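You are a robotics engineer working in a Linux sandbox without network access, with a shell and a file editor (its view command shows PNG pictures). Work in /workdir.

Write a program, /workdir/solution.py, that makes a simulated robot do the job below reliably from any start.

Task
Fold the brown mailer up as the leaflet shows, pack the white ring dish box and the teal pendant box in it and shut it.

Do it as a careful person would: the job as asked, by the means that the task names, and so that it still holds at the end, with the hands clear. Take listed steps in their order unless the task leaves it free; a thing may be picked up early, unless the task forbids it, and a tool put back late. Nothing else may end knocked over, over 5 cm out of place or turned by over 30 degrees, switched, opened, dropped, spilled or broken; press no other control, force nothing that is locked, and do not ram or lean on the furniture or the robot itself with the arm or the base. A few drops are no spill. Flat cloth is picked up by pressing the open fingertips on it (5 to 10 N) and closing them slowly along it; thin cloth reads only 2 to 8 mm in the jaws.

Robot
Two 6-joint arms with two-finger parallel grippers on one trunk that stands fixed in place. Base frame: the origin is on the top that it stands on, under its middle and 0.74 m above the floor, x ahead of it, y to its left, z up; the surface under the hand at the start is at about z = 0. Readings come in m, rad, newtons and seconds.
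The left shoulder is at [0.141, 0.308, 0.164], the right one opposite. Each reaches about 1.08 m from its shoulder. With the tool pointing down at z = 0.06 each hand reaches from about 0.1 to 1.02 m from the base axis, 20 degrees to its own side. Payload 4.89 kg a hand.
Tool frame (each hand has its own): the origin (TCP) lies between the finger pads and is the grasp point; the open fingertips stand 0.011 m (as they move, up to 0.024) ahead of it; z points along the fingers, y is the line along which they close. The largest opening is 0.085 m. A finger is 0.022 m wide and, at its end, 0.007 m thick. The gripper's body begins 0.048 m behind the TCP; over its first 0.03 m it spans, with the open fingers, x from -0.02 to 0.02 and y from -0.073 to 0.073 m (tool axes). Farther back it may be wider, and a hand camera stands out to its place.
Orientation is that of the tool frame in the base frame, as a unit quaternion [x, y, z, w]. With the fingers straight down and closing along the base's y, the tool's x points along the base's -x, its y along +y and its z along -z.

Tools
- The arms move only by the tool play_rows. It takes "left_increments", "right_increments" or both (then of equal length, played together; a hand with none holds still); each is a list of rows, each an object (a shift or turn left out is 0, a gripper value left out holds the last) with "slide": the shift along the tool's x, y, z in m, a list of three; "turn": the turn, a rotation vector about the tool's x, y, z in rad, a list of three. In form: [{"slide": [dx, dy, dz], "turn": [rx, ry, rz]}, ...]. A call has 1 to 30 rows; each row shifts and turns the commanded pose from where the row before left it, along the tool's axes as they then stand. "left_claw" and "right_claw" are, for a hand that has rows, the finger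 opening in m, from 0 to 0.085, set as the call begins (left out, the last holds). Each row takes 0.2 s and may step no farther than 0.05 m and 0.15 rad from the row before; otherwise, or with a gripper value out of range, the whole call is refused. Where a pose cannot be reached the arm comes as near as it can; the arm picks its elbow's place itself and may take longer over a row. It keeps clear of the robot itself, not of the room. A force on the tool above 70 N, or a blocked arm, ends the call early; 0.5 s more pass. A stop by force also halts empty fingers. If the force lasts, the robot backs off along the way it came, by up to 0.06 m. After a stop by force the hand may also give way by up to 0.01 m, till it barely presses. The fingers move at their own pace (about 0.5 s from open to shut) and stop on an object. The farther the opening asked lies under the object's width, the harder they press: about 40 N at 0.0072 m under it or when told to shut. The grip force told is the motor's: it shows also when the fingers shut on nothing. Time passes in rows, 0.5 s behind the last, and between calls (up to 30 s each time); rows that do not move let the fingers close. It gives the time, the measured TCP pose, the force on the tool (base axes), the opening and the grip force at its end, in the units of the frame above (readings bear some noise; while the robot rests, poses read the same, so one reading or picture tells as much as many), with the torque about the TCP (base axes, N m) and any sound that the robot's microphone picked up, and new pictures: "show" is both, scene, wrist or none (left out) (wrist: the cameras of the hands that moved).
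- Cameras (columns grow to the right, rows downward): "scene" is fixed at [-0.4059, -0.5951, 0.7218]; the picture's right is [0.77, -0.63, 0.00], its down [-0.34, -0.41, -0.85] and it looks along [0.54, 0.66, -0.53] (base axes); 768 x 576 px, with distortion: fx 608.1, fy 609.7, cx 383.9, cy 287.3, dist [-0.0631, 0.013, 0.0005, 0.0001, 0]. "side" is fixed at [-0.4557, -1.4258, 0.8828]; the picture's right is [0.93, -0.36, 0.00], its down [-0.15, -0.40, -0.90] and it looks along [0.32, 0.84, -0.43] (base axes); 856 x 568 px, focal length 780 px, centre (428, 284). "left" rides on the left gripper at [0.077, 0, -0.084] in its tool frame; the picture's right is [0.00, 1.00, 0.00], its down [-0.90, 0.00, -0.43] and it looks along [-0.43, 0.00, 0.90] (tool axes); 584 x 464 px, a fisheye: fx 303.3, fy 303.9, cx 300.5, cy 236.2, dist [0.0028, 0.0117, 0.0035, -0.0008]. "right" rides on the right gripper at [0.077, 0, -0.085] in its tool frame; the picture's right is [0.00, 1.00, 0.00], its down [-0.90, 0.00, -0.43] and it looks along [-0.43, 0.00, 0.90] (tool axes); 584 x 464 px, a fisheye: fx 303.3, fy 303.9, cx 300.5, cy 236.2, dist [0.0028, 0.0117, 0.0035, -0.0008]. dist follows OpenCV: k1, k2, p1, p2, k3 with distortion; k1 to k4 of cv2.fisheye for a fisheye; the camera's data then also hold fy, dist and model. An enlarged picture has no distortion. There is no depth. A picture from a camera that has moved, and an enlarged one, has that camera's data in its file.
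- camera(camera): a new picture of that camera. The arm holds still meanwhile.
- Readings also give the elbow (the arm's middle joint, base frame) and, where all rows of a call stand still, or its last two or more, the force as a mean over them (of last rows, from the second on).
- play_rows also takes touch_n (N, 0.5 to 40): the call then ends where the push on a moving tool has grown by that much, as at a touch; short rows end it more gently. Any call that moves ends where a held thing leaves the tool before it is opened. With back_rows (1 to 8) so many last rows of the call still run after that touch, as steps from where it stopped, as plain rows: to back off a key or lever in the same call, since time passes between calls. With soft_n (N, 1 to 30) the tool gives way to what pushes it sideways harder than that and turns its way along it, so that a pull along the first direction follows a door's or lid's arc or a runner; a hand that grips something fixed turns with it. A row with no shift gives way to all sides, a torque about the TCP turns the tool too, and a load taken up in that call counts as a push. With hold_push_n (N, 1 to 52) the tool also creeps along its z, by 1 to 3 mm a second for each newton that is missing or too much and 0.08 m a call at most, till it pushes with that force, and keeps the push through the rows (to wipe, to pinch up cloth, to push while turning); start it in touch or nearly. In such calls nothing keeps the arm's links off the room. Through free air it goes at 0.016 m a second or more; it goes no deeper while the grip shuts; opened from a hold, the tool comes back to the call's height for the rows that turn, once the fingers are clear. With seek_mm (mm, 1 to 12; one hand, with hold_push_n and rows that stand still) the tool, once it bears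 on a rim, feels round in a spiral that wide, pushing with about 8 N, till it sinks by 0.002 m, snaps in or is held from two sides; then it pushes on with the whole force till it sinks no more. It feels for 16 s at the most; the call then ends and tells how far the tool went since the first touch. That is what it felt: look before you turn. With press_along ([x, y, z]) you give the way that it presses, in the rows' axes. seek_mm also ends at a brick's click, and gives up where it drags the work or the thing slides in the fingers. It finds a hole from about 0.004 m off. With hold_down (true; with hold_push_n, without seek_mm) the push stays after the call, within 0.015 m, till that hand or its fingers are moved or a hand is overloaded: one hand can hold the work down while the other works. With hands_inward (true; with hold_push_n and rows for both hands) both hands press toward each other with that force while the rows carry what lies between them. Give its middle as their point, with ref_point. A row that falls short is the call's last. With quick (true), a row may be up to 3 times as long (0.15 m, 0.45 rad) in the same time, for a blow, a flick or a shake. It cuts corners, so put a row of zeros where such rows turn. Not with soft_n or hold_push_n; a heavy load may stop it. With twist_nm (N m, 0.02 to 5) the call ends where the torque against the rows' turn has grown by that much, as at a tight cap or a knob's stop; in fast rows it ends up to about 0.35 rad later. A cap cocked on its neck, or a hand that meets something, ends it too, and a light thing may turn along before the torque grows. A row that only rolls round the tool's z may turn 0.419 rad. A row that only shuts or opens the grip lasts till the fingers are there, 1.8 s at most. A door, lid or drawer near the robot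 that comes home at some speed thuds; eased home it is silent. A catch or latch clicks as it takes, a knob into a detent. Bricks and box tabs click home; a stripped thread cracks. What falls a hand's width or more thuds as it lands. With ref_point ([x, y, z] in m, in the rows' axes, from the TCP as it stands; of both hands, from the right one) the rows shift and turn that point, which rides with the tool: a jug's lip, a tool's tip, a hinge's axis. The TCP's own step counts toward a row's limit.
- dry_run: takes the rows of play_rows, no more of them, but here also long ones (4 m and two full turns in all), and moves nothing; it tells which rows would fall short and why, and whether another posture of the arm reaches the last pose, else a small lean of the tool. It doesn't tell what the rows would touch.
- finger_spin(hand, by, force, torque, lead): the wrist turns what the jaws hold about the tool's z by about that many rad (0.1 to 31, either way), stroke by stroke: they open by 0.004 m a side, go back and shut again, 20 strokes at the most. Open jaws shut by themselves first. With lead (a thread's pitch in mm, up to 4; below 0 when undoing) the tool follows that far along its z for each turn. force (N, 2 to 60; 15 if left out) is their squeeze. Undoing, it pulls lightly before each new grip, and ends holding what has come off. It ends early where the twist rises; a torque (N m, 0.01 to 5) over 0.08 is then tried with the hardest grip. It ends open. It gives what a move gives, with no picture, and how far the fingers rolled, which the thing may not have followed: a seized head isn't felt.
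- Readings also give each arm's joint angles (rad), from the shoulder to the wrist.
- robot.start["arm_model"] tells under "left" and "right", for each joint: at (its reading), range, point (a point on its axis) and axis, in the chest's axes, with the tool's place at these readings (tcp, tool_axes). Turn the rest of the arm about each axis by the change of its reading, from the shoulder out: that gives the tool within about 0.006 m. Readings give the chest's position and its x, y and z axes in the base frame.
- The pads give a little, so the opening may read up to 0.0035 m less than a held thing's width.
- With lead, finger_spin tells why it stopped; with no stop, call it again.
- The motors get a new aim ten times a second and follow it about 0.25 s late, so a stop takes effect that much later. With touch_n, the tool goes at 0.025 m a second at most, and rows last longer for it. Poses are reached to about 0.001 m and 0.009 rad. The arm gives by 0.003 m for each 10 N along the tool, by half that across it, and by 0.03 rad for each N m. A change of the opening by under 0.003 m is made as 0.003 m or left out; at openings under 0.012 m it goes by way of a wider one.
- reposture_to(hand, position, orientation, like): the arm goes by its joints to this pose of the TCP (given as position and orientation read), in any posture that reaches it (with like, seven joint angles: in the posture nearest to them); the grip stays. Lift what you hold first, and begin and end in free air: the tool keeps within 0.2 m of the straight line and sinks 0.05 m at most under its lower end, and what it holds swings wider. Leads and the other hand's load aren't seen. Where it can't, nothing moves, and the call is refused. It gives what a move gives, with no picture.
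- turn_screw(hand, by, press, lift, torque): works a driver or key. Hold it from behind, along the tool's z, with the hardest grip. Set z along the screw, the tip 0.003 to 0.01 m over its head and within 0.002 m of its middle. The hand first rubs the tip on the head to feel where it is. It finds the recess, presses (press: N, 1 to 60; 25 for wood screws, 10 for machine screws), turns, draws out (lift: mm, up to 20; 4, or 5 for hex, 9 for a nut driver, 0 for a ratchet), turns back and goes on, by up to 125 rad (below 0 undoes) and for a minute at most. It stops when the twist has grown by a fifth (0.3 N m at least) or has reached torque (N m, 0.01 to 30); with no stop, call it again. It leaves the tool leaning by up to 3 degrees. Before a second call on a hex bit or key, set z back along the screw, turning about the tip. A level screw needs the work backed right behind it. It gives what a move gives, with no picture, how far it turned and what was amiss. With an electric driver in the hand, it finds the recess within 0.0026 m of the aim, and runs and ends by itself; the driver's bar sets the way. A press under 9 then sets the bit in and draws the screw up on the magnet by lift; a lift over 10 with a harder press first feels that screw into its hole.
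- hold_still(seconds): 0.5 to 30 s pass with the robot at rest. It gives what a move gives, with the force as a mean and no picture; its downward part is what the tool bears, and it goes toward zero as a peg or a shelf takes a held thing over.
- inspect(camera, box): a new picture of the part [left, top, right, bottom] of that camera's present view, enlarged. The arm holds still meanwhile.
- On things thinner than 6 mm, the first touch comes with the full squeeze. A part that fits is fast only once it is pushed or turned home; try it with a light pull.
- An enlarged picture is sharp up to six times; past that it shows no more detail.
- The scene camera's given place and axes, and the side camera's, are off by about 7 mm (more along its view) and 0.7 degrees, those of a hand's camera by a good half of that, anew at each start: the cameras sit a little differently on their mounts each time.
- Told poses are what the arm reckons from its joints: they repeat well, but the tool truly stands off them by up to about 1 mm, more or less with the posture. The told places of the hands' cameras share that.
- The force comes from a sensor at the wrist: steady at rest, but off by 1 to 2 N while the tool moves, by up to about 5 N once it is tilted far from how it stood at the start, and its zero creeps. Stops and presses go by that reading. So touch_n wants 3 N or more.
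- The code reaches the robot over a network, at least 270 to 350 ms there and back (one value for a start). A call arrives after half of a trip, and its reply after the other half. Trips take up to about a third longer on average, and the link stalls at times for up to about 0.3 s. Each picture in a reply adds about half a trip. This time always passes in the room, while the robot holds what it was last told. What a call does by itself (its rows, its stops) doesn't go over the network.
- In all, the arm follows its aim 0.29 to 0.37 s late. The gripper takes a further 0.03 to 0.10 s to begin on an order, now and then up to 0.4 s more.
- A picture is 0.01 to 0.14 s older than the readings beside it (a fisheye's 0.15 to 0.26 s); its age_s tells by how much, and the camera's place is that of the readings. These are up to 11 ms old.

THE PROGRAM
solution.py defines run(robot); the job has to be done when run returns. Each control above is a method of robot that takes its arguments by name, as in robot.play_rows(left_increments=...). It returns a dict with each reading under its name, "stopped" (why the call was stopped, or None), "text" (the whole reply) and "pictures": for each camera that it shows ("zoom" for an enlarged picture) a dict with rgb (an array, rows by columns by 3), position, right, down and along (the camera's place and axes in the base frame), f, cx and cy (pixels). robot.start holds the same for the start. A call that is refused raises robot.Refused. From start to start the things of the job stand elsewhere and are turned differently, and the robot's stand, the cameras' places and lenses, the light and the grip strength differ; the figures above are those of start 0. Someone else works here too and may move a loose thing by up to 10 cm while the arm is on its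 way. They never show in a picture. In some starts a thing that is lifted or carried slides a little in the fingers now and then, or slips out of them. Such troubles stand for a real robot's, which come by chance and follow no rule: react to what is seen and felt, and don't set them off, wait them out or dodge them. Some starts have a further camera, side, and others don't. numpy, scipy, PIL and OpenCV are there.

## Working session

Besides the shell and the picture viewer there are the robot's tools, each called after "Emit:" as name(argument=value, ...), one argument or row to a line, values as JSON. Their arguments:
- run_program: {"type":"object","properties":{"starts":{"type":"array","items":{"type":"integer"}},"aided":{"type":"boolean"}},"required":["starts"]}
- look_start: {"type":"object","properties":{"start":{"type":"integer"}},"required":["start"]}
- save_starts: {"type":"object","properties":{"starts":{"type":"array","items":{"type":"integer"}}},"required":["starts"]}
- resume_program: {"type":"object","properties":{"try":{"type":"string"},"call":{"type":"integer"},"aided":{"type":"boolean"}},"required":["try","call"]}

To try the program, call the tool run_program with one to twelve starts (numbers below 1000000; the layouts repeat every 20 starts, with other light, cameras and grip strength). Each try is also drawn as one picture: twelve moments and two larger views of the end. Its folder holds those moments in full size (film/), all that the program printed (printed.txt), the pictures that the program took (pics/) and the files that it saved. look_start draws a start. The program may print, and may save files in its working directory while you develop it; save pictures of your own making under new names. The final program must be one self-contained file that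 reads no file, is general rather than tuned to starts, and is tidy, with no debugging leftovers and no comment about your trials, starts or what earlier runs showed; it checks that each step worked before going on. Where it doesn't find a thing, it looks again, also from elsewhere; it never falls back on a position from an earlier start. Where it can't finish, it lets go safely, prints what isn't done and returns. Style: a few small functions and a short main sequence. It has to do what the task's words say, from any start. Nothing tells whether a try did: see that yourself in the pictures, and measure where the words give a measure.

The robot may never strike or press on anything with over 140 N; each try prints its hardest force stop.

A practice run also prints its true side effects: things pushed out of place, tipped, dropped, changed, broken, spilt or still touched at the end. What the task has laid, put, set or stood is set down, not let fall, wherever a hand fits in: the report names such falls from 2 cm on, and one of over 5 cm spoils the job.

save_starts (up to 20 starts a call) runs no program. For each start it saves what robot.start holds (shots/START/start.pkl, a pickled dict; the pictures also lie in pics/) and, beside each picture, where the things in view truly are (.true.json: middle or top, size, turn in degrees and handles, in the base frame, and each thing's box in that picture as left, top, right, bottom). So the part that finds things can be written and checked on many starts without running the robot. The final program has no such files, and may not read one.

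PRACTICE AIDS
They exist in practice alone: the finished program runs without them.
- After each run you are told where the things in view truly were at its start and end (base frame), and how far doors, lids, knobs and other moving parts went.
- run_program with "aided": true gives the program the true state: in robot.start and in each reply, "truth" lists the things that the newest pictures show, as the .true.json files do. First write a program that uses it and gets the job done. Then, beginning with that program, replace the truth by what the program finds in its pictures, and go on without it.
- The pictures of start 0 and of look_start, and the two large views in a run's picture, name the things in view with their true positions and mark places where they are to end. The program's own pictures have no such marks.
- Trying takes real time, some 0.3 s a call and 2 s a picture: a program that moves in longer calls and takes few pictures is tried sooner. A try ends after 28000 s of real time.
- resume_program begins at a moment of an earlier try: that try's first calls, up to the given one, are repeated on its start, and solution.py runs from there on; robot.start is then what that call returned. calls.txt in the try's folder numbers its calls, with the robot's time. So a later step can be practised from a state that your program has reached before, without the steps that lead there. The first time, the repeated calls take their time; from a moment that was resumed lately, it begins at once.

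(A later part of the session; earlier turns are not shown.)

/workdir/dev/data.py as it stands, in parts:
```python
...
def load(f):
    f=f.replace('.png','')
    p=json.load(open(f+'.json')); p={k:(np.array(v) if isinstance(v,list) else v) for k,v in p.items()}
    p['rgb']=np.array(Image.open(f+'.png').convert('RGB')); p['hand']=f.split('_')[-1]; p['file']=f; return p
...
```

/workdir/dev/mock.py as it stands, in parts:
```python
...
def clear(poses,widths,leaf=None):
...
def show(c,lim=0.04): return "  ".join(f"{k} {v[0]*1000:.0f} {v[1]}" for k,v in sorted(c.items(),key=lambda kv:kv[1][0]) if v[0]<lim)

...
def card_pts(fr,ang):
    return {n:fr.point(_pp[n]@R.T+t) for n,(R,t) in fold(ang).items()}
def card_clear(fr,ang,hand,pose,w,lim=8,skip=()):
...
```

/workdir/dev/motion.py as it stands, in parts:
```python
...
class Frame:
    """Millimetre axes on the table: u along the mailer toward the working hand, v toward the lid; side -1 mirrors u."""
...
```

Emit:
run_program(
  starts=[0,5,7,10,15,19],
  aided=true,
)

```text
start 0: the program ran to its end; ended at 263 s after 101 calls; force stops 0; side effects: parcel right side is still touched; picture: runs/042_start0/film.png
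truly, at the start (base frame, m): brown mailer middle [0.001, 0.211, 0.002], turned -82.0 degrees; white ring dish box middle [0.228, -0.122, 0.01], turned 6.0 degrees; brown mailer inside top [0.005, 0.211, 0.003], turned -82.0 degrees; teal pendant box middle [0.301, -0.309, 0.009], turned -127.0 degrees; mailer leaflet middle [0.381, 0.18, 0.133], turned -90.0 degrees; brown mailer right lid wing middle [0.179, 0.135, 0.002], turned to 0.0 degrees (shut 90.0, open 0.0)
truly, at the end (base frame, m): brown mailer middle [0.005, 0.148, 0.015], turned -90.0 degrees; white ring dish box middle [0.412, -0.257, 0.01], turned 90.0 degrees; brown mailer inside top [0.009, 0.148, 0.015], turned -90.0 degrees; teal pendant box middle [0.34, -0.39, 0.009], turned 90.0 degrees; brown mailer front wall middle [-0.063, 0.147, 0.054], turned to 41.4 degrees (shut 90.0, open 0.0); brown mailer tuck flap middle [0.238, 0.149, 0.025], turned to 46.4 degrees (shut 90.0, open 0.0); brown mailer right front ear middle [-0.062, 0.039, 0.052], turned to -1.5 degrees (shut 90.0, open 0.0); brown mailer left front ear middle [-0.063, 0.255, 0.053], turned to -0.0 degrees (shut 90.0, open 0.0); mailer leaflet middle [0.375, 0.161, 0.133], turned -90.0 degrees; brown mailer lid middle [0.169, 0.149, 0.004], turned to -0.1 degrees (shut 90.0, open 0.0); brown mailer right lid wing middle [0.169, 0.049, 0.004], turned to 1.0 degrees (shut 90.0, open 0.0); brown mailer right outer wall middle [0.006, 0.028, 0.015], turned to -0.0 degrees (shut 90.0, open 0.0); brown mailer back wall middle [0.087, 0.148, 0.002], turned to 15.6 degrees (shut 90.0, open 0.0); brown mailer left outer wall middle [0.004, 0.267, 0.015], turned to 0.0 degrees (shut 90.0, open 0.0); brown mailer right back ear middle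 [0.086, 0.04, 0.003], turned to 0.8 degrees (shut 90.0, open 0.0); brown mailer left lid wing middle [0.168, 0.248, 0.004], turned to 0.4 degrees (shut 90.0, open 0.0)
truly, parts that move: brown mailer right lid wing turns from 90 (shut) to 0 (open) degrees: 0 at the start, 0 to 1 on the way, 1 at the end; brown mailer tuck flap turns from 90 (shut) to 0 (open) degrees: -0 at the start, -0 to 83.2 on the way, 46.4 at the end; brown mailer lid turns from 90 (shut) to 0 (open) degrees: -0 at the start, -0.1 to 7.1 on the way, -0.1 at the end; brown mailer right back ear turns from 90 (shut) to 0 (open) degrees: 0 at the start, 0 to 0.8 on the way, 0.8 at the end; brown mailer back wall turns from 90 (shut) to 0 (open) degrees: -0 at the start, -0.2 to 45.5 on the way, 15.6 at the end; brown mailer left lid wing turns from 90 (shut) to 0 (open) degrees: 0 at the start, 0 to 0.4 on the way, 0.4 at the end; brown mailer right outer wall turns from 90 (shut) to 0 (open) degrees: -0 at the start, -0 to 0.9 on the way, -0 at the end; brown mailer right wall top turns from 90 (shut) to 0 (open) degrees: 0 at the start, 0 to 0 on the way, -0 at the end
Stopped: Failed('there is no clear way for the left hand'). Not done: bring_; fold_w; fold_s; fold_w; pack_b; shut_m.

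start 5: the program ran to its end; ended at 223 s after 87 calls; force stops 0; side effects: none; picture: runs/042_start5/film.png
truly, at the start (base frame, m): brown mailer middle [0.113, 0.191, 0.002], turned -111.0 degrees; white ring dish box middle [0.218, -0.168, 0.01], turned -153.0 degrees; brown mailer inside top [0.117, 0.19, 0.003], turned -111.0 degrees; teal pendant box middle [0.179, -0.281, 0.009], turned -60.0 degrees; mailer leaflet middle [0.508, 0.22, 0.133], turned -99.0 degrees; brown mailer left lid wing middle [0.304, 0.225, 0.002], turned to 0.0 degrees (shut 90.0, open 0.0); brown mailer tuck flap middle [0.341, 0.104, 0.002], turned to -0.0 degrees (shut 90.0, open 0.0)
truly, at the end (base frame, m): brown mailer middle [0.085, 0.152, 0.002], turned -91.0 degrees; white ring dish box middle [0.339, -0.327, 0.01], turned -90.0 degrees; brown mailer inside top [0.089, 0.152, 0.003], turned -91.0 degrees; teal pendant box middle [0.435, -0.234, 0.009], turned 0.0 degrees; brown mailer front wall middle [0.002, 0.154, 0.005], turned to 6.4 degrees (shut 90.0, open 0.0); brown mailer back wall middle [0.168, 0.15, 0.002], turned to 0.0 degrees (shut 90.0, open 0.0); brown mailer left front ear middle [0.006, 0.262, 0.005], turned to 0.1 degrees (shut 90.0, open 0.0); brown mailer left back ear middle [0.17, 0.258, 0.002], turned to 0.3 degrees (shut 90.0, open 0.0); brown mailer left outer wall middle [0.088, 0.272, 0.002], turned to 0.6 degrees (shut 90.0, open 0.0); brown mailer lid middle [0.25, 0.148, 0.002], turned to 0.5 degrees (shut 90.0, open 0.0); brown mailer right front ear middle [0.0, 0.046, 0.005], turned to -0.4 degrees (shut 90.0, open 0.0); brown mailer right back ear middle [0.164, 0.042, 0.002], turned to 1.3 degrees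 (shut 90.0, open 0.0); brown mailer left lid wing middle [0.253, 0.248, 0.002], turned to 0.4 degrees (shut 90.0, open 0.0); brown mailer left wall top middle [0.089, 0.306, 0.002], turned to 0.0 degrees (shut 90.0, open 0.0); brown mailer right outer wall middle [0.082, 0.033, 0.002], turned to 0.6 degrees (shut 90.0, open 0.0); brown mailer tuck flap middle [0.32, 0.146, 0.022], turned to 46.3 degrees (shut 90.0, open 0.0)
truly, parts that move: brown mailer left lid wing turns from 90 (shut) to 0 (open) degrees: 0 at the start, 0 to 0.4 on the way, 0.4 at the end; brown mailer tuck flap turns from 90 (shut) to 0 (open) degrees: -0 at the start, -0 to 83.4 on the way, 46.3 at the end; brown mailer lid turns from 90 (shut) to 0 (open) degrees: -0 at the start, -0 to 2.1 on the way, 0.5 at the end; brown mailer back wall turns from 90 (shut) to 0 (open) degrees: -0 at the start, -0.1 to 0.5 on the way, 0 at the end; brown mailer right lid wing turns from 90 (shut) to 0 (open) degrees: 0 at the start, 0 to 1.1 on the way, 1.1 at the end; brown mailer left back ear turns from 90 (shut) to 0 (open) degrees: 0 at the start, 0 to 0.3 on the way, 0.3 at the end; brown mailer right back ear turns from 90 (shut) to 0 (open) degrees: 0 at the start, 0 to 1.4 on the way, 1.3 at the end; brown mailer left outer wall turns from 90 (shut) to 0 (open) degrees: -0 at the start, -0 to 0.7 on the way, 0.6 at the end
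Stopped: Failed('there is no clear way for the left hand'). Not done: bring_; fold_w; fold_s; fold_w; pack_b; shut_m.

start 7: the program ran to its end; ended at 457 s after 164 calls; force stops 1, the hardest at 70 N; side effects: none; picture: runs/042_start7/film.png
truly, at the start (base frame, m): brown mailer middle [0.147, -0.157, 0.002], turned 90.0 degrees; white ring dish box middle [0.065, 0.104, 0.012], turned -21.0 degrees; brown mailer inside top [0.143, -0.157, 0.003], turned 90.0 degrees; teal pendant box middle [0.217, 0.274, 0.009], turned 43.0 degrees; brown mailer left front ear middle [0.228, -0.265, 0.002], turned to -0.0 degrees (shut 90.0, open 0.0); brown mailer front wall middle [0.23, -0.157, 0.002], turned to -0.0 degrees (shut 90.0, open 0.0)
truly, at the end (base frame, m): brown mailer middle [0.208, 0.122, 0.002], turned -90.0 degrees; white ring dish box middle [-0.092, 0.178, 0.01], turned -90.0 degrees; brown mailer inside top [0.212, 0.122, 0.003], turned -90.0 degrees; teal pendant box middle [-0.188, 0.273, 0.009], turned 0.0 degrees; brown mailer tuck flap middle [0.261, 0.122, 0.192], turned to 15.6 degrees (shut 90.0, open 0.0); brown mailer right lid wing middle [0.264, 0.022, 0.115], turned to 1.4 degrees (shut 90.0, open 0.0); brown mailer left lid wing middle [0.265, 0.221, 0.114], turned to 0.2 degrees (shut 90.0, open 0.0); brown mailer lid middle [0.265, 0.122, 0.114], turned to -0.5 degrees (shut 90.0, open 0.0); brown mailer right wall top middle [0.208, 0.036, 0.064], turned to 90.9 degrees (shut 90.0, open 0.0); brown mailer right inner wall middle [0.208, 0.04, 0.033], turned to 88.5 degrees (shut 90.0, open 0.0); brown mailer right outer wall middle [0.208, 0.033, 0.033], turned to 89.5 degrees (shut 90.0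, open 0.0); brown mailer right front ear middle [0.178, 0.036, 0.032], turned to 89.4 degrees (shut 90.0, open 0.0); brown mailer right back ear middle [0.239, 0.036, 0.032], turned to 89.4 degrees (shut 90.0, open 0.0); brown mailer left front ear middle [0.154, 0.23, 0.031], turned to -0.7 degrees (shut 90.0, open 0.0); brown mailer front wall middle [0.155, 0.122, 0.032], turned to 88.0 degrees (shut 90.0, open 0.0); brown mailer back wall middle [0.262, 0.122, 0.033], turned to 88.0 degrees (shut 90.0, open 0.0)
truly, parts that move: brown mailer left front ear turns from 90 (shut) to 0 (open) degrees: -0 at the start, -9.4 to -0 on the way, -0.7 at the end; brown mailer front wall turns from 90 (shut) to 0 (open) degrees: -0 at the start, -0.1 to 140.8 on the way, 88 at the end; brown mailer right inner wall turns from 90 (shut) to 0 (open) degrees: 0 at the start, 0 to 109.3 on the way, 88.5 at the end; brown mailer right front ear turns from 90 (shut) to 0 (open) degrees: -0 at the start, -12.4 to 154.7 on the way, 89.4 at the end; brown mailer right wall top turns from 90 (shut) to 0 (open) degrees: -0 at the start, -0 to 95.6 on the way, 90.9 at the end; brown mailer right outer wall turns from 90 (shut) to 0 (open) degrees: -0 at the start, -14.8 to 90.4 on the way, 89.5 at the end; brown mailer right back ear turns from 90 (shut) to 0 (open) degrees: 0 at the start, -17.5 to 154.1 on the way, 89.4 at the end; brown mailer right lid wing turns from 90 (shut) to 0 (open) degrees: 0 at the start, 0 to 1.5 on the way, 1.4 at the end
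Stopped: Failed('stopped in row 6 (left hand): the force on the tool passed its limit at . Not done: fold_s; fold_w; pack_b; shut_m.

start 10: the program ran to its end; ended at 178 s after 70 calls; force stops 0; side effects: none; picture: runs/042_start10/film.png
truly, at the start (base frame, m): brown mailer middle [0.255, -0.167, 0.002], turned 125.0 degrees; white ring dish box middle [0.219, 0.303, 0.01], turned -162.0 degrees; brown mailer inside top [0.252, -0.169, 0.003], turned 125.0 degrees; teal pendant box middle [0.053, 0.253, 0.009], turned -48.0 degrees; brown mailer left front ear middle [0.384, -0.209, 0.002], turned to -0.0 degrees (shut 90.0, open 0.0); brown mailer left inner wall middle [0.361, -0.321, 0.002], turned to 0.0 degrees (shut 90.0, open 0.0); brown mailer left wall top middle [0.342, -0.293, 0.002], turned to 0.0 degrees (shut 90.0, open 0.0); brown mailer left outer wall middle [0.323, -0.265, 0.002], turned to -0.0 degrees (shut 90.0, open 0.0); brown mailer front wall middle [0.324, -0.12, 0.002], turned to 0.0 degrees (shut 90.0, open 0.0)
truly, at the end (base frame, m): brown mailer middle [0.239, -0.089, 0.002], turned 2.0 degrees; white ring dish box middle [-0.09, 0.189, 0.01], turned 0.0 degrees; brown mailer inside top [0.239, -0.085, 0.003], turned 2.0 degrees; teal pendant box middle [-0.188, 0.286, 0.009], turned 0.0 degrees; brown mailer front wall middle [0.241, -0.163, 0.024], turned to 45.4 degrees (shut 90.0, open 0.0); brown mailer right front ear middle [0.349, -0.159, 0.023], turned to -0.0 degrees (shut 90.0, open 0.0); brown mailer right outer wall middle [0.359, -0.085, 0.002], turned to 0.0 degrees (shut 90.0, open 0.0); brown mailer left front ear middle [0.134, -0.165, 0.023], turned to -0.0 degrees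 (shut 90.0, open 0.0); brown mailer right wall top middle [0.393, -0.084, 0.002], turned to -0.0 degrees (shut 90.0, open 0.0); brown mailer right inner wall middle [0.427, -0.083, 0.002], turned to -0.0 degrees (shut 90.0, open 0.0); brown mailer back wall middle [0.237, -0.005, 0.002], turned to 0.1 degrees (shut 90.0, open 0.0); brown mailer right back ear middle [0.345, -0.003, 0.002], turned to 0.3 degrees (shut 90.0, open 0.0); brown mailer left outer wall middle [0.12, -0.092, 0.002], turned to 0.0 degrees (shut 90.0, open 0.0); brown mailer left wall top middle [0.085, -0.093, 0.002], turned to -0.0 degrees (shut 90.0, open 0.0); brown mailer left back ear middle [0.129, -0.01, 0.002], turned to 0.1 degrees (shut 90.0, open 0.0); brown mailer left inner wall middle [0.052, -0.095, 0.002], turned to -0.0 degrees (shut 90.0, open 0.0)
truly, parts that move: brown mailer left front ear turns from 90 (shut) to 0 (open) degrees: -0 at the start, -0 to -0 on the way, -0 at the end; brown mailer left inner wall turns from 90 (shut) to 0 (open) degrees: 0 at the start, 0 to 0 on the way, -0 at the end; brown mailer left wall top turns from 90 (shut) to 0 (open) degrees: 0 at the start, 0 to 0 on the way, -0 at the end; brown mailer left outer wall turns from 90 (shut) to 0 (open) degrees: -0 at the start, -0 to 0.3 on the way, 0 at the end; brown mailer front wall turns from 90 (shut) to 0 (open) degrees: 0 at the start, -0.1 to 82.3 on the way, 45.4 at the end; brown mailer right front ear turns from 90 (shut) to 0 (open) degrees: -0 at the start, -0 to -0 on the way, -0 at the end; brown mailer right inner wall turns from 90 (shut) to 0 (open) degrees: 0 at the start, 0 to 0 on the way, -0 at the end; brown mailer right wall top turns from 90 (shut) to 0 (open) degrees: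 0 at the start, 0 to 0 on the way, -0 at the end
Stopped: Failed('left hand out of reach, approached as far as the arm can: row 4 (row 4: . Not done: bring_; fold_w; fold_s; fold_w; pack_b; shut_m.

start 15: the program ran to its end; ended at 277 s after 100 calls; force stops 0; side effects: parcel left front ear is still touched; picture: runs/042_start15/film.png
truly, at the start (base frame, m): brown mailer middle [0.099, -0.203, 0.002], turned -121.0 degrees; white ring dish box middle [0.153, -0.697, 0.01], turned -24.0 degrees; brown mailer inside top [0.102, -0.205, 0.003], turned -121.0 degrees; teal pendant box middle [0.295, -0.612, 0.009], turned -174.0 degrees; mailer leaflet middle [0.454, -0.239, 0.133], turned -86.0 degrees; brown mailer left lid wing middle [0.292, -0.201, 0.002], turned to 0.0 degrees (shut 90.0, open 0.0); brown mailer left back ear middle [0.224, -0.152, 0.002], turned to 0.0 degrees (shut 90.0, open 0.0); brown mailer left inner wall middle [0.194, -0.042, 0.002], turned to 0.0 degrees (shut 90.0, open 0.0); brown mailer left wall top middle [0.177, -0.071, 0.002], turned to 0.0 degrees (shut 90.0, open 0.0); brown mailer left outer wall middle [0.159, -0.1, 0.002], turned to -0.0 degrees (shut 90.0, open 0.0); brown mailer tuck flap middle [0.308, -0.327, 0.002], turned to -0.0 degrees (shut 90.0, open 0.0); brown mailer lid middle [0.241, -0.287, 0.002], turned to -0.0 degrees (shut 90.0, open 0.0)
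truly, at the end (base frame, m): brown mailer middle [0.056, -0.17, 0.002], turned -90.0 degrees; white ring dish box middle [0.153, -0.697, 0.01], turned -24.0 degrees; brown mailer inside top [0.06, -0.17, 0.003], turned -90.0 degrees; teal pendant box middle [0.295, -0.612, 0.009], turned -174.0 degrees
truly, parts that move: brown mailer left lid wing turns from 90 (shut) to 0 (open) degrees: 0 at the start, 0 to 0.1 on the way, 0.1 at the end; brown mailer left back ear turns from 90 (shut) to 0 (open) degrees: 0 at the start, 0 to 0.1 on the way, 0.1 at the end; brown mailer left inner wall turns from 90 (shut) to 0 (open) degrees: 0 at the start, 0 to 0 on the way, 0 at the end; brown mailer left wall top turns from 90 (shut) to 0 (open) degrees: 0 at the start, 0 to 0 on the way, 0 at the end; brown mailer left outer wall turns from 90 (shut) to 0 (open) degrees: -0 at the start, -0 to 0.7 on the way, -0 at the end; brown mailer tuck flap turns from 90 (shut) to 0 (open) degrees: -0 at the start, -0 to -0 on the way, 0 at the end; brown mailer lid turns from 90 (shut) to 0 (open) degrees: -0 at the start, -0 to 0.2 on the way, -0 at the end; brown mailer left front ear turns from 90 (shut) to 0 (open) degrees: -0 at the start, -0 to 75.7 on the way, 46.2 at the end
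Stopped: Failed('the blank could not be dragged into place'). Not done: bring_; fold_w; fold_s; fold_w; pack_b; shut_m.

start 19: the program ran to its end; ended at 228 s after 87 calls; force stops 0; side effects: none; picture: runs/042_start19/film.png
truly, at the start (base frame, m): brown mailer middle [0.109, 0.189, 0.002], turned -107.0 degrees; white ring dish box middle [0.34, -0.127, 0.01], turned -95.0 degrees; brown mailer inside top [0.113, 0.188, 0.003], turned -107.0 degrees; teal pendant box middle [0.284, -0.259, 0.009], turned 1.0 degrees; mailer leaflet middle [0.52, 0.223, 0.133], turned -77.0 degrees; brown mailer tuck flap middle [0.342, 0.118, 0.002], turned to -0.0 degrees (shut 90.0, open 0.0); brown mailer left lid wing middle [0.296, 0.236, 0.002], turned to 0.0 degrees (shut 90.0, open 0.0); brown mailer right lid wing middle [0.239, 0.046, 0.002], turned to 0.0 degrees (shut 90.0, open 0.0)
truly, at the end (base frame, m): brown mailer middle [0.106, 0.15, 0.002], turned -91.0 degrees; white ring dish box middle [0.46, -0.159, 0.01], turned -90.0 degrees; brown mailer inside top [0.11, 0.15, 0.003], turned -91.0 degrees; teal pendant box middle [0.34, -0.328, 0.009], turned -180.0 degrees; brown mailer front wall middle [0.023, 0.151, 0.005], turned to 7.4 degrees (shut 90.0, open 0.0); brown mailer back wall middle [0.19, 0.149, 0.002], turned to -0.0 degrees (shut 90.0, open 0.0); brown mailer left front ear middle [0.026, 0.259, 0.005], turned to 0.0 degrees (shut 90.0, open 0.0); brown mailer left back ear middle [0.189, 0.257, 0.002], turned to 0.4 degrees (shut 90.0, open 0.0); brown mailer left outer wall middle [0.108, 0.27, 0.002], turned to 0.5 degrees (shut 90.0, open 0.0); brown mailer lid middle [0.271, 0.148, 0.002], turned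 to 0.5 degrees (shut 90.0, open 0.0); brown mailer right front ear middle [0.023, 0.043, 0.005], turned to -0.5 degrees (shut 90.0, open 0.0); brown mailer right back ear middle [0.187, 0.041, 0.002], turned to 0.4 degrees (shut 90.0, open 0.0); brown mailer left wall top middle [0.108, 0.304, 0.002], turned to 0.0 degrees (shut 90.0, open 0.0); brown mailer left lid wing middle [0.273, 0.248, 0.002], turned to 0.6 degrees (shut 90.0, open 0.0); brown mailer right outer wall middle [0.105, 0.031, 0.002], turned to 0.4 degrees (shut 90.0, open 0.0); brown mailer tuck flap middle [0.341, 0.147, 0.022], turned to 46.2 degrees (shut 90.0, open 0.0)
truly, parts that move: brown mailer tuck flap turns from 90 (shut) to 0 (open) degrees: -0 at the start, -0.1 to 83.6 on the way, 46.2 at the end; brown mailer left lid wing turns from 90 (shut) to 0 (open) degrees: 0 at the start, 0 to 0.6 on the way, 0.6 at the end; brown mailer right lid wing turns from 90 (shut) to 0 (open) degrees: 0 at the start, 0 to 0.6 on the way, 0.6 at the end; brown mailer lid turns from 90 (shut) to 0 (open) degrees: -0 at the start, -0 to 1.2 on the way, 0.5 at the end; brown mailer back wall turns from 90 (shut) to 0 (open) degrees: -0 at the start, -0.1 to 0.5 on the way, -0 at the end; brown mailer left back ear turns from 90 (shut) to 0 (open) degrees: 0 at the start, 0 to 0.4 on the way, 0.4 at the end; brown mailer right back ear turns from 90 (shut) to 0 (open) degrees: 0 at the start, 0 to 0.4 on the way, 0.4 at the end; brown mailer left outer wall turns from 90 (shut) to 0 (open) degrees: -0 at the start, -0 to 0.7 on the way, 0.5 at the end
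Stopped: Failed('there is no clear way for the left hand'). Not done: bring_; fold_w; fold_s; fold_w; pack_b; shut_m.
```

```bash
cd /workdir
for s in 0:9 5:10 10:4 7:7; do echo "== ${s%:*}"; grep -v let_go runs/042_start${s%:*}/notes.txt | tail -${s#*:} | cut -c1-230; done; echo == 15;  sed -n '/STAGE bring/,$p' runs/042_start15/notes.txt | grep -v "search\|cam\|let_go\|start_over" | head -24 | tail -13 | cut -c1-150
```

```text
== 0
#92 pinch_flap:825 t=240.5 l[-4,7,45]w0.0 R[3,1,1]w50.5 T=59.8
#93 pinch_flap:826 t=242.2 l[-4,7,44]w0.0 R[6,-1,1]w2.8 T=83.2
#94 raise_lid:872 t=246.0 L[0,-1,0]w0.0 r[0,0,1]w2.8 M=(-0.027,0.145,0.002,-88.0,0)
#95 raise_lid:875 t=247.7 l[0,-1,0]w0.0 R[-1,0,1]w2.8 F=43.0 M=(0.033,0.148,0.002,-89.0,0) rfe=-2.8
#96 raise_lid:876 t=249.5 L[0,-1,1]w0.0 r[-1,0,1]w3.1 
#97 raise_lid:877 t=251.2 L[-1,5,17]w0.0 r[-1,0,2]w3.1 
#98 raise_lid:878 t=254.4 l[0,4,17]w0.0 R[-3,1,-4]w2.8 B=45.5 L=7.1 T=37.0 rfe=-0.7
#99 raise_lid:879 t=255.8 L[0,0,0]w0.0 r[0,0,0]w2.8 B=25.2 L=3.6 M=(0.014,0.147,0.013,-88.0,12) T=49.0
FAILED Failed('there is no clear way for the left hand') ['bring_blank:901', 'raise_lid:881', 'rest:133', 'travel:127', 'route:349']
== 5
#75 pinch_flap:819 t=193.7 L[0,0,0]w50.2 R[1,1,0]w0.0 
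#76 pinch_flap:820 t=195.8 l[0,0,0]w50.2 R[-4,-9,43]w0.0 
#77 lift_edge:800 t=198.3 L[-16,1,3]w52.8 r[-1,-7,43]w0.0 M=(0.083,0.152,0.002,-92.0,0)
#78 lift_edge:802 t=199.5 L[-19,3,4]w53.2 r[1,-7,42]w0.0 M=(0.084,0.152,0.002,-91.0,0)
#79 lift_edge:805 t=203.2 L[0,0,0]w50.2 r[4,-5,42]w0.0 F=7.8 M=(0.085,0.153,0.002,-91.0,0)
#80 lift_edge:806 t=204.8 L[0,0,1]w50.2 r[3,-6,41]w0.0 
#81 pinch_flap:824 t=206.4 L[-2,1,2]w50.5 r[3,-5,41]w0.0 F=5.0
#82 pinch_flap:825 t=209.3 L[0,0,0]w50.2 r[3,-5,41]w0.0 
#83 pinch_flap:826 t=211.0 L[0,1,0]w0.0 r[3,-5,41]w0.0 
FAILED Failed('there is no clear way for the left hand') ['bring_blank:900', 'drag_blank:843', 'start_over:833', 'rest:133', 'travel:127', 'route:349']
== 10
#66 drag_blank:846 t=169.7 L[-1,0,0]w3.2 r[0,0,-1]w0.0 M=(0.239,-0.107,0.004,0.0,2)
#67 drag_blank:847 t=172.3 L[0,0,0]w49.6 r[0,0,-1]w0.0 B=0.1 F=45.4 M=(0.239,-0.089,0.002,2.0,0)
#68 drag_blank:848 t=174.2 L[0,0,0]w49.6 r[0,0,-1]w0.0  left hand out of reach, approached as far as the arm can:row 4 (row 4: the arm would meet the other arm; short by 0.006 m and 0.0 rad)
FAILED Failed('left hand out of reach, approached as far as the arm can: row 4 (row 4: the arm would meet the other arm; short by 0.006 m and 0.0 rad)') ['bring_blank:900', 'drag_blank:848', 'move:117', 'go:112']
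== 7
#157 roll_side:1039 t=441.2 l[-1,0,35]w0.0 R[-1,-2,1]w9.7 F=87.1
#158 roll_side:1040 t=443.0 l[-1,1,36]w0.0 R[-1,0,-1]w30.4 B=87.6
#159 roll_side:1041 t=446.4 l[-1,0,36]w0.0 R[-1,0,-1]w0.0 riw=88.5 rwt=90.9
#160 roll_side:1042 t=448.5 l[-1,1,36]w0.0 R[0,-2,-1]w0.0 
   LOOK roll_side:1042 True [ 1.1 -0.4  0.2] row:93/90 rwt:90/91 riw:90/88
#162 fold_sides:1074 t=451.4 l[-1,1,2]w0.0 R[-1,-1,-1]w34.7 M=(0.208,0.121,0.002,-90.0,0) stopped:stopped in row 6 (left hand): the force on the tool passed its limit at 70 N (the readings are from after the 
FAILED Failed('stopped in row 6 (left hand): the force on the tool passed its limit at 70 N (the readings are from after the stop); the commanded pose is now the measured one') ['fold_sides:1074', 'travel:128', 'move:117', 'go:112
== 15
#38 pinch_flap:824 t=96.4 l[5,-3,25]w0.0 R[1,0,1]w50.2 M=(0.103,-0.207,0.002,-121.0,0)
#39 pinch_flap:825 t=99.2 l[5,-3,25]w0.0 R[-4,2,2]w50.9 F=61.0
#40 pinch_flap:826 t=100.9 l[5,-3,25]w0.0 R[-4,3,1]w2.7 F=83.8
#41 drag_blank:844 t=108.1 L[0,0,0]w0.0 r[0,0,1]w2.7 M=(0.105,-0.209,0.002,-121.0,0)
#42 drag_blank:844 t=110.3 L[0,-1,0]w0.0 r[0,0,1]w2.7 
#43 drag_blank:846 t=112.5 l[0,0,0]w0.0 R[2,-2,2]w3.0 M=(0.028,-0.147,0.002,-91.0,0) lfe=72.8
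#44 drag_blank:847 t=115.1 l[0,-1,0]w0.0 R[0,0,0]w50.5 F=47.7 M=(0.056,-0.173,0.002,-91.0,0) lfe=39.7
#45 drag_blank:848 t=117.0 l[0,-1,0]w0.0 R[0,0,0]w50.5 M=(0.056,-0.174,0.002,-91.0,0)
   LOOK drag_blank:850 True [-0.9  0.8  0.4] F:49/48 lfe:0/39
#47 drag_blank:852 t=123.7 l[1,-1,0]w0.0 R[1,0,0]w50.5 M=(0.056,-0.175,0.002,-90.0,0)
#48 pinch_flap:815 t=133.0 l[0,-1,0]w0.0 R[1,0,0]w50.5 M=(0.056,-0.176,0.002,-90.0,0) lfe=35.0
#49 pinch_flap:815 t=140.3 L[2,0,1]w0.0 r[1,0,0]w50.5 
#50 pinch_flap:815 t=141.7 L[1,-1,1]w0.0 r[1,0,0]w50.5 
```

```bash
cd /workdir/dev && export OMP_NUM_THREADS=1 && cat > p4.py <<'E'
from data import *
for c in (0.05,0.06,0.07,0.08,0.09,0.1):
    o=[]
    for pl,an,part in (((0.005,0.148,-90),{'base':15.6,'back':-15.6},None),((0.056,-0.176,-90),{'front':47.7,'front ear-':35},None),((0.028,-0.147,-91),{'front':84,'front ear-':72.8},None)):
        P=np.vstack(list(card_pts(Frame(*pl),an).values())); o.append(np.linalg.norm(P-[0,0,c],axis=1).min()-.0015)
    print(c,np.round(o,4))
def calls(run):
    f=open(f'/workdir/runs/{run}/log.pkl','rb'); out={}
    try:
        while 1: x=pickle.load(f); out[x[0]]=x[1:]
    except EOFError: return out
C=calls('042_start7')
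for n in (160,162): print([ (k,v) for k,v in C[n][2].items() if 'position' in k and 'chest' not in k or k=='stopped'])
p,R=np.array(C[160][2]['right_position']),Rot.from_quat(C[160][2]['right_orientation']).as_matrix()
L=(np.array(C[160][2]['left_position']),Rot.from_quat(C[160][2]['left_orientation']).as_matrix())
for r in C[162][1]['right_increments']:
    p=p+R@r['slide']; R=R@Rot.from_rotvec(r['turn']).as_matrix(); print(p,show(clear({'left':L,'right':(p,R)},{'left':0,'right':.035})))
E
sed -i 's/for n,(R,t) in fold(ang).items()}/for n,(R,t) in fold(ang).items() if n in _pp}/' mock.py; python3 p4.py; cd ..; grep -h -A2 "lift_edge:800" runs/042_start{0,5,7,10,15,19}/notes.txt | grep -v "^--" | sed 's/M=([^)]*)//; s/t=[0-9.]*//; s/#[0-9]* lift_edge:80.//' | paste - - - | cut -c1-200
```

```text
0.05 [0.033 0.048 0.047]
0.06 [0.042 0.051 0.05 ]
0.07 [0.052 0.053 0.052]
0.08 [0.061 0.057 0.055]
0.09 [0.071 0.062 0.06 ]
0.1 [0.081 0.069 0.065]
[('stopped', None), ('left_position', [0.1934, 0.1782, 0.0262]), ('right_position', [0.2641, -0.0493, 0.2387])]
[('stopped', 'stopped in row 6 (left hand): the force on the tool passed its limit at 70 N (the readings are from after the stop); the commanded pose is now the measured one'), ('left_position', [0.1931, 0.1789, 0.0267]), ('right_position', [0.2019, 0.0355, 0.0839])]
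[ 0.25  -0.027  0.206] l elbow 26   l self 31 w2/upper
[ 0.236 -0.005  0.174] l elbow 26   l self 31 w2/upper
[0.219 0.016 0.141] l elbow 26   l self 31 w2/upper
[0.201 0.037 0.109] l elbow 26   l self 31 w2/upper  arms 36 w3/coupler
[0.201 0.037 0.084] l elbow 26   l self 31 w2/upper  arms 36 cyl/coupler
[0.201 0.037 0.059] l elbow 26   arms 28 coupler/coupler  l self 31 w2/upper
  L[-13,-2,5]w52.1 r[-4,-10,43]w0.0 	  L[-18,-2,2]w52.7 r[2,-6,41]w0.0 	  L[-10,0,6]w51.5 r[3,-5,40]w0.0 F=50.4 
  l[0,9,45]w0.0 R[13,1,2]w51.5 	  l[-3,8,45]w0.0 R[20,0,0]w52.4 	  l[-4,7,45]w0.0 R[11,-1,7]w51.5 T=51.2
  l[-5,6,43]w0.0 R[14,-7,3]w52.4 	  l[-5,6,42]w0.0 R[18,-9,0]w53.2 	  l[-5,6,43]w0.0 R[11,-6,10]w52.4 T=50.8
  L[-16,1,3]w52.8 r[-1,-7,43]w0.0 	  L[-19,3,4]w53.2 r[1,-7,42]w0.0 	  L[0,0,0]w50.2 r[4,-5,42]w0.0 F=7.8 
  L[12,-1,1]w52.6 r[-1,-12,46]w0.0 	  L[20,0,0]w55.0 r[-4,-10,47]w0.0 	  L[12,2,7]w53.0 r[-5,-10,46]w0.0 F=50.4
  L[1,16,4]w53.8 r[-6,-5,38]w0.0 	  L[1,20,4]w55.0 r[-5,-6,38]w0.0 	  L[-1,12,8]w53.4 r[-5,-9,38]w0.0  T=49.4
  L[12,9,5]w52.8 r[-2,-7,40]w0.0 	  L[16,13,4]w54.0 r[-3,-7,40]w0.0 	  L[10,10,10]w53.2 r[-4,-7,41]w0.0 F=49.9
  l[-1,5,30]w0.0 R[-9,4,6]w51.7 	  l[4,0,26]w0.0 R[-13,8,2]w52.4 	  l[6,-3,25]w0.0 R[-8,4,6]w51.7 F=49.7 
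  l[-2,3,38]w0.0 R[13,-4,2]w52.4 	  l[-3,3,39]w0.0 R[20,-6,1]w54.4 	  l[-4,3,39]w0.0 R[11,-5,8]w53.2 T=50.4
  L[-15,1,6]w53.6 r[0,-7,40]w0.0 	  L[-17,0,6]w54.0 r[1,-6,38]w0.0 	  L[0,0,1]w50.4 r[4,-5,38]w0.0 F=6.4 
```

```bash
cd /workdir && ls && ls dev runs | head -100 && cat mk && wc -l dev/*.py
```

```text
__pycache__
dev
last
mk
nt
pics
runs
shots
solution.py
start0
tile.py
tmp
dev:
base.py
cam.py
card.py
cl.py
data.py
dbg.py
e1.py
e10.py
e11.py
e12.py
e13.py
e2.py
e3.py
e4.py
e5.py
e6.py
e7.py
e8.py
e9.py
kin.py
lay.py
layouts.pkl
lg.py
m1.py
m2.py
m3.py
m4.py
m5.py
m6.py
mock.py
motion.py
old
p1.py
p2.py
p3.py
p4.py
room.py
scene.py
see.py
steps.py
steps_v1.py
t1.py
t2.py
util.py

runs:
002_start16
003_start19
004_start19
005_start19
006_start19
007_start19
008_start19
009_start19
010_start19
011_start0
011_start12
011_start13
012_start0
012_start13
012_start3
013_start9
014_start9
015_start9
016_start13
016_start15
016_start19
017_start0
017_start19
017_start8
018_start8
019_start8
020_start8
021_start8
022_start0
022_start19
022_start8
023_start0
023_start19
023_start8
024_start0
024_start19
024_start8
025_start0
025_start19
025_start8
026_start0
027_start0
028_start0
029_start0
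030_start0
031_start0
032_start0
033_start0
034_start0
035_start0
036_start0
037_start0
038_start0
#!/usr/bin/env python3
"""mk [-r try stage] [-o] [-u stage] [-f] [extra files] -> solution.py   (-o truth overrides looks, -f final: no harness)"""
import sys, pickle, os, py_compile, base64
os.chdir('/workdir')
a = sys.argv[1:]
def opt(k, n):
    if k not in a: return None
    i = a.index(k); v = a[i + 1:i + 1 + n]; del a[i:i + 1 + n]; return v or True
r, o, u, f = opt('-r', 2), opt('-o', 0), opt('-u', 1), opt('-f', 0)
src = "".join(open(f'dev/{n}.py').read() for n in ['motion', 'card', 'room', 'see', 'scene', 'steps'] + a)
if not f:
    res = None
    if r:
        raw = open(f'runs/{r[0]}/stage_{r[1]}.pkl', 'rb').read()
        res = dict(stage=r[1], n=pickle.loads(raw)['n'], state=base64.b64encode(raw).decode()); print('resume at call', res['n'])
    src += f"\nRESUME, OVERRIDE, UNTIL = {res!r}, {bool(o)}, {u and u[0]!r}\n" + open('dev/dbg.py').read()
open('solution.py', 'w').write(src)
py_compile.compile('solution.py', doraise=True)
    90 dev/base.py
    31 dev/cam.py
    56 dev/card.py
     6 dev/cl.py
    23 dev/data.py
   105 dev/dbg.py
    12 dev/e1.py
    17 dev/e10.py
    22 dev/e11.py
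    38 dev/e12.py
    25 dev/e13.py
    18 dev/e2.py
    37 dev/e3.py
    25 dev/e4.py
    25 dev/e5.py
    28 dev/e6.py
    21 dev/e7.py
    27 dev/e8.py
    18 dev/e9.py
    23 dev/kin.py
    45 dev/lay.py
     5 dev/lg.py
    48 dev/m1.py
    28 dev/m2.py
    12 dev/m3.py
    17 dev/m4.py
    29 dev/m5.py
    11 dev/m6.py
   147 dev/mock.py
   180 dev/motion.py
    14 dev/p1.py
    11 dev/p2.py
    18 dev/p3.py
    17 dev/p4.py
   113 dev/room.py
    89 dev/scene.py
   189 dev/see.py
   579 dev/steps.py
   392 dev/steps_v1.py
    18 dev/t1.py
    12 dev/t2.py
    27 dev/util.py
  2648 total
```

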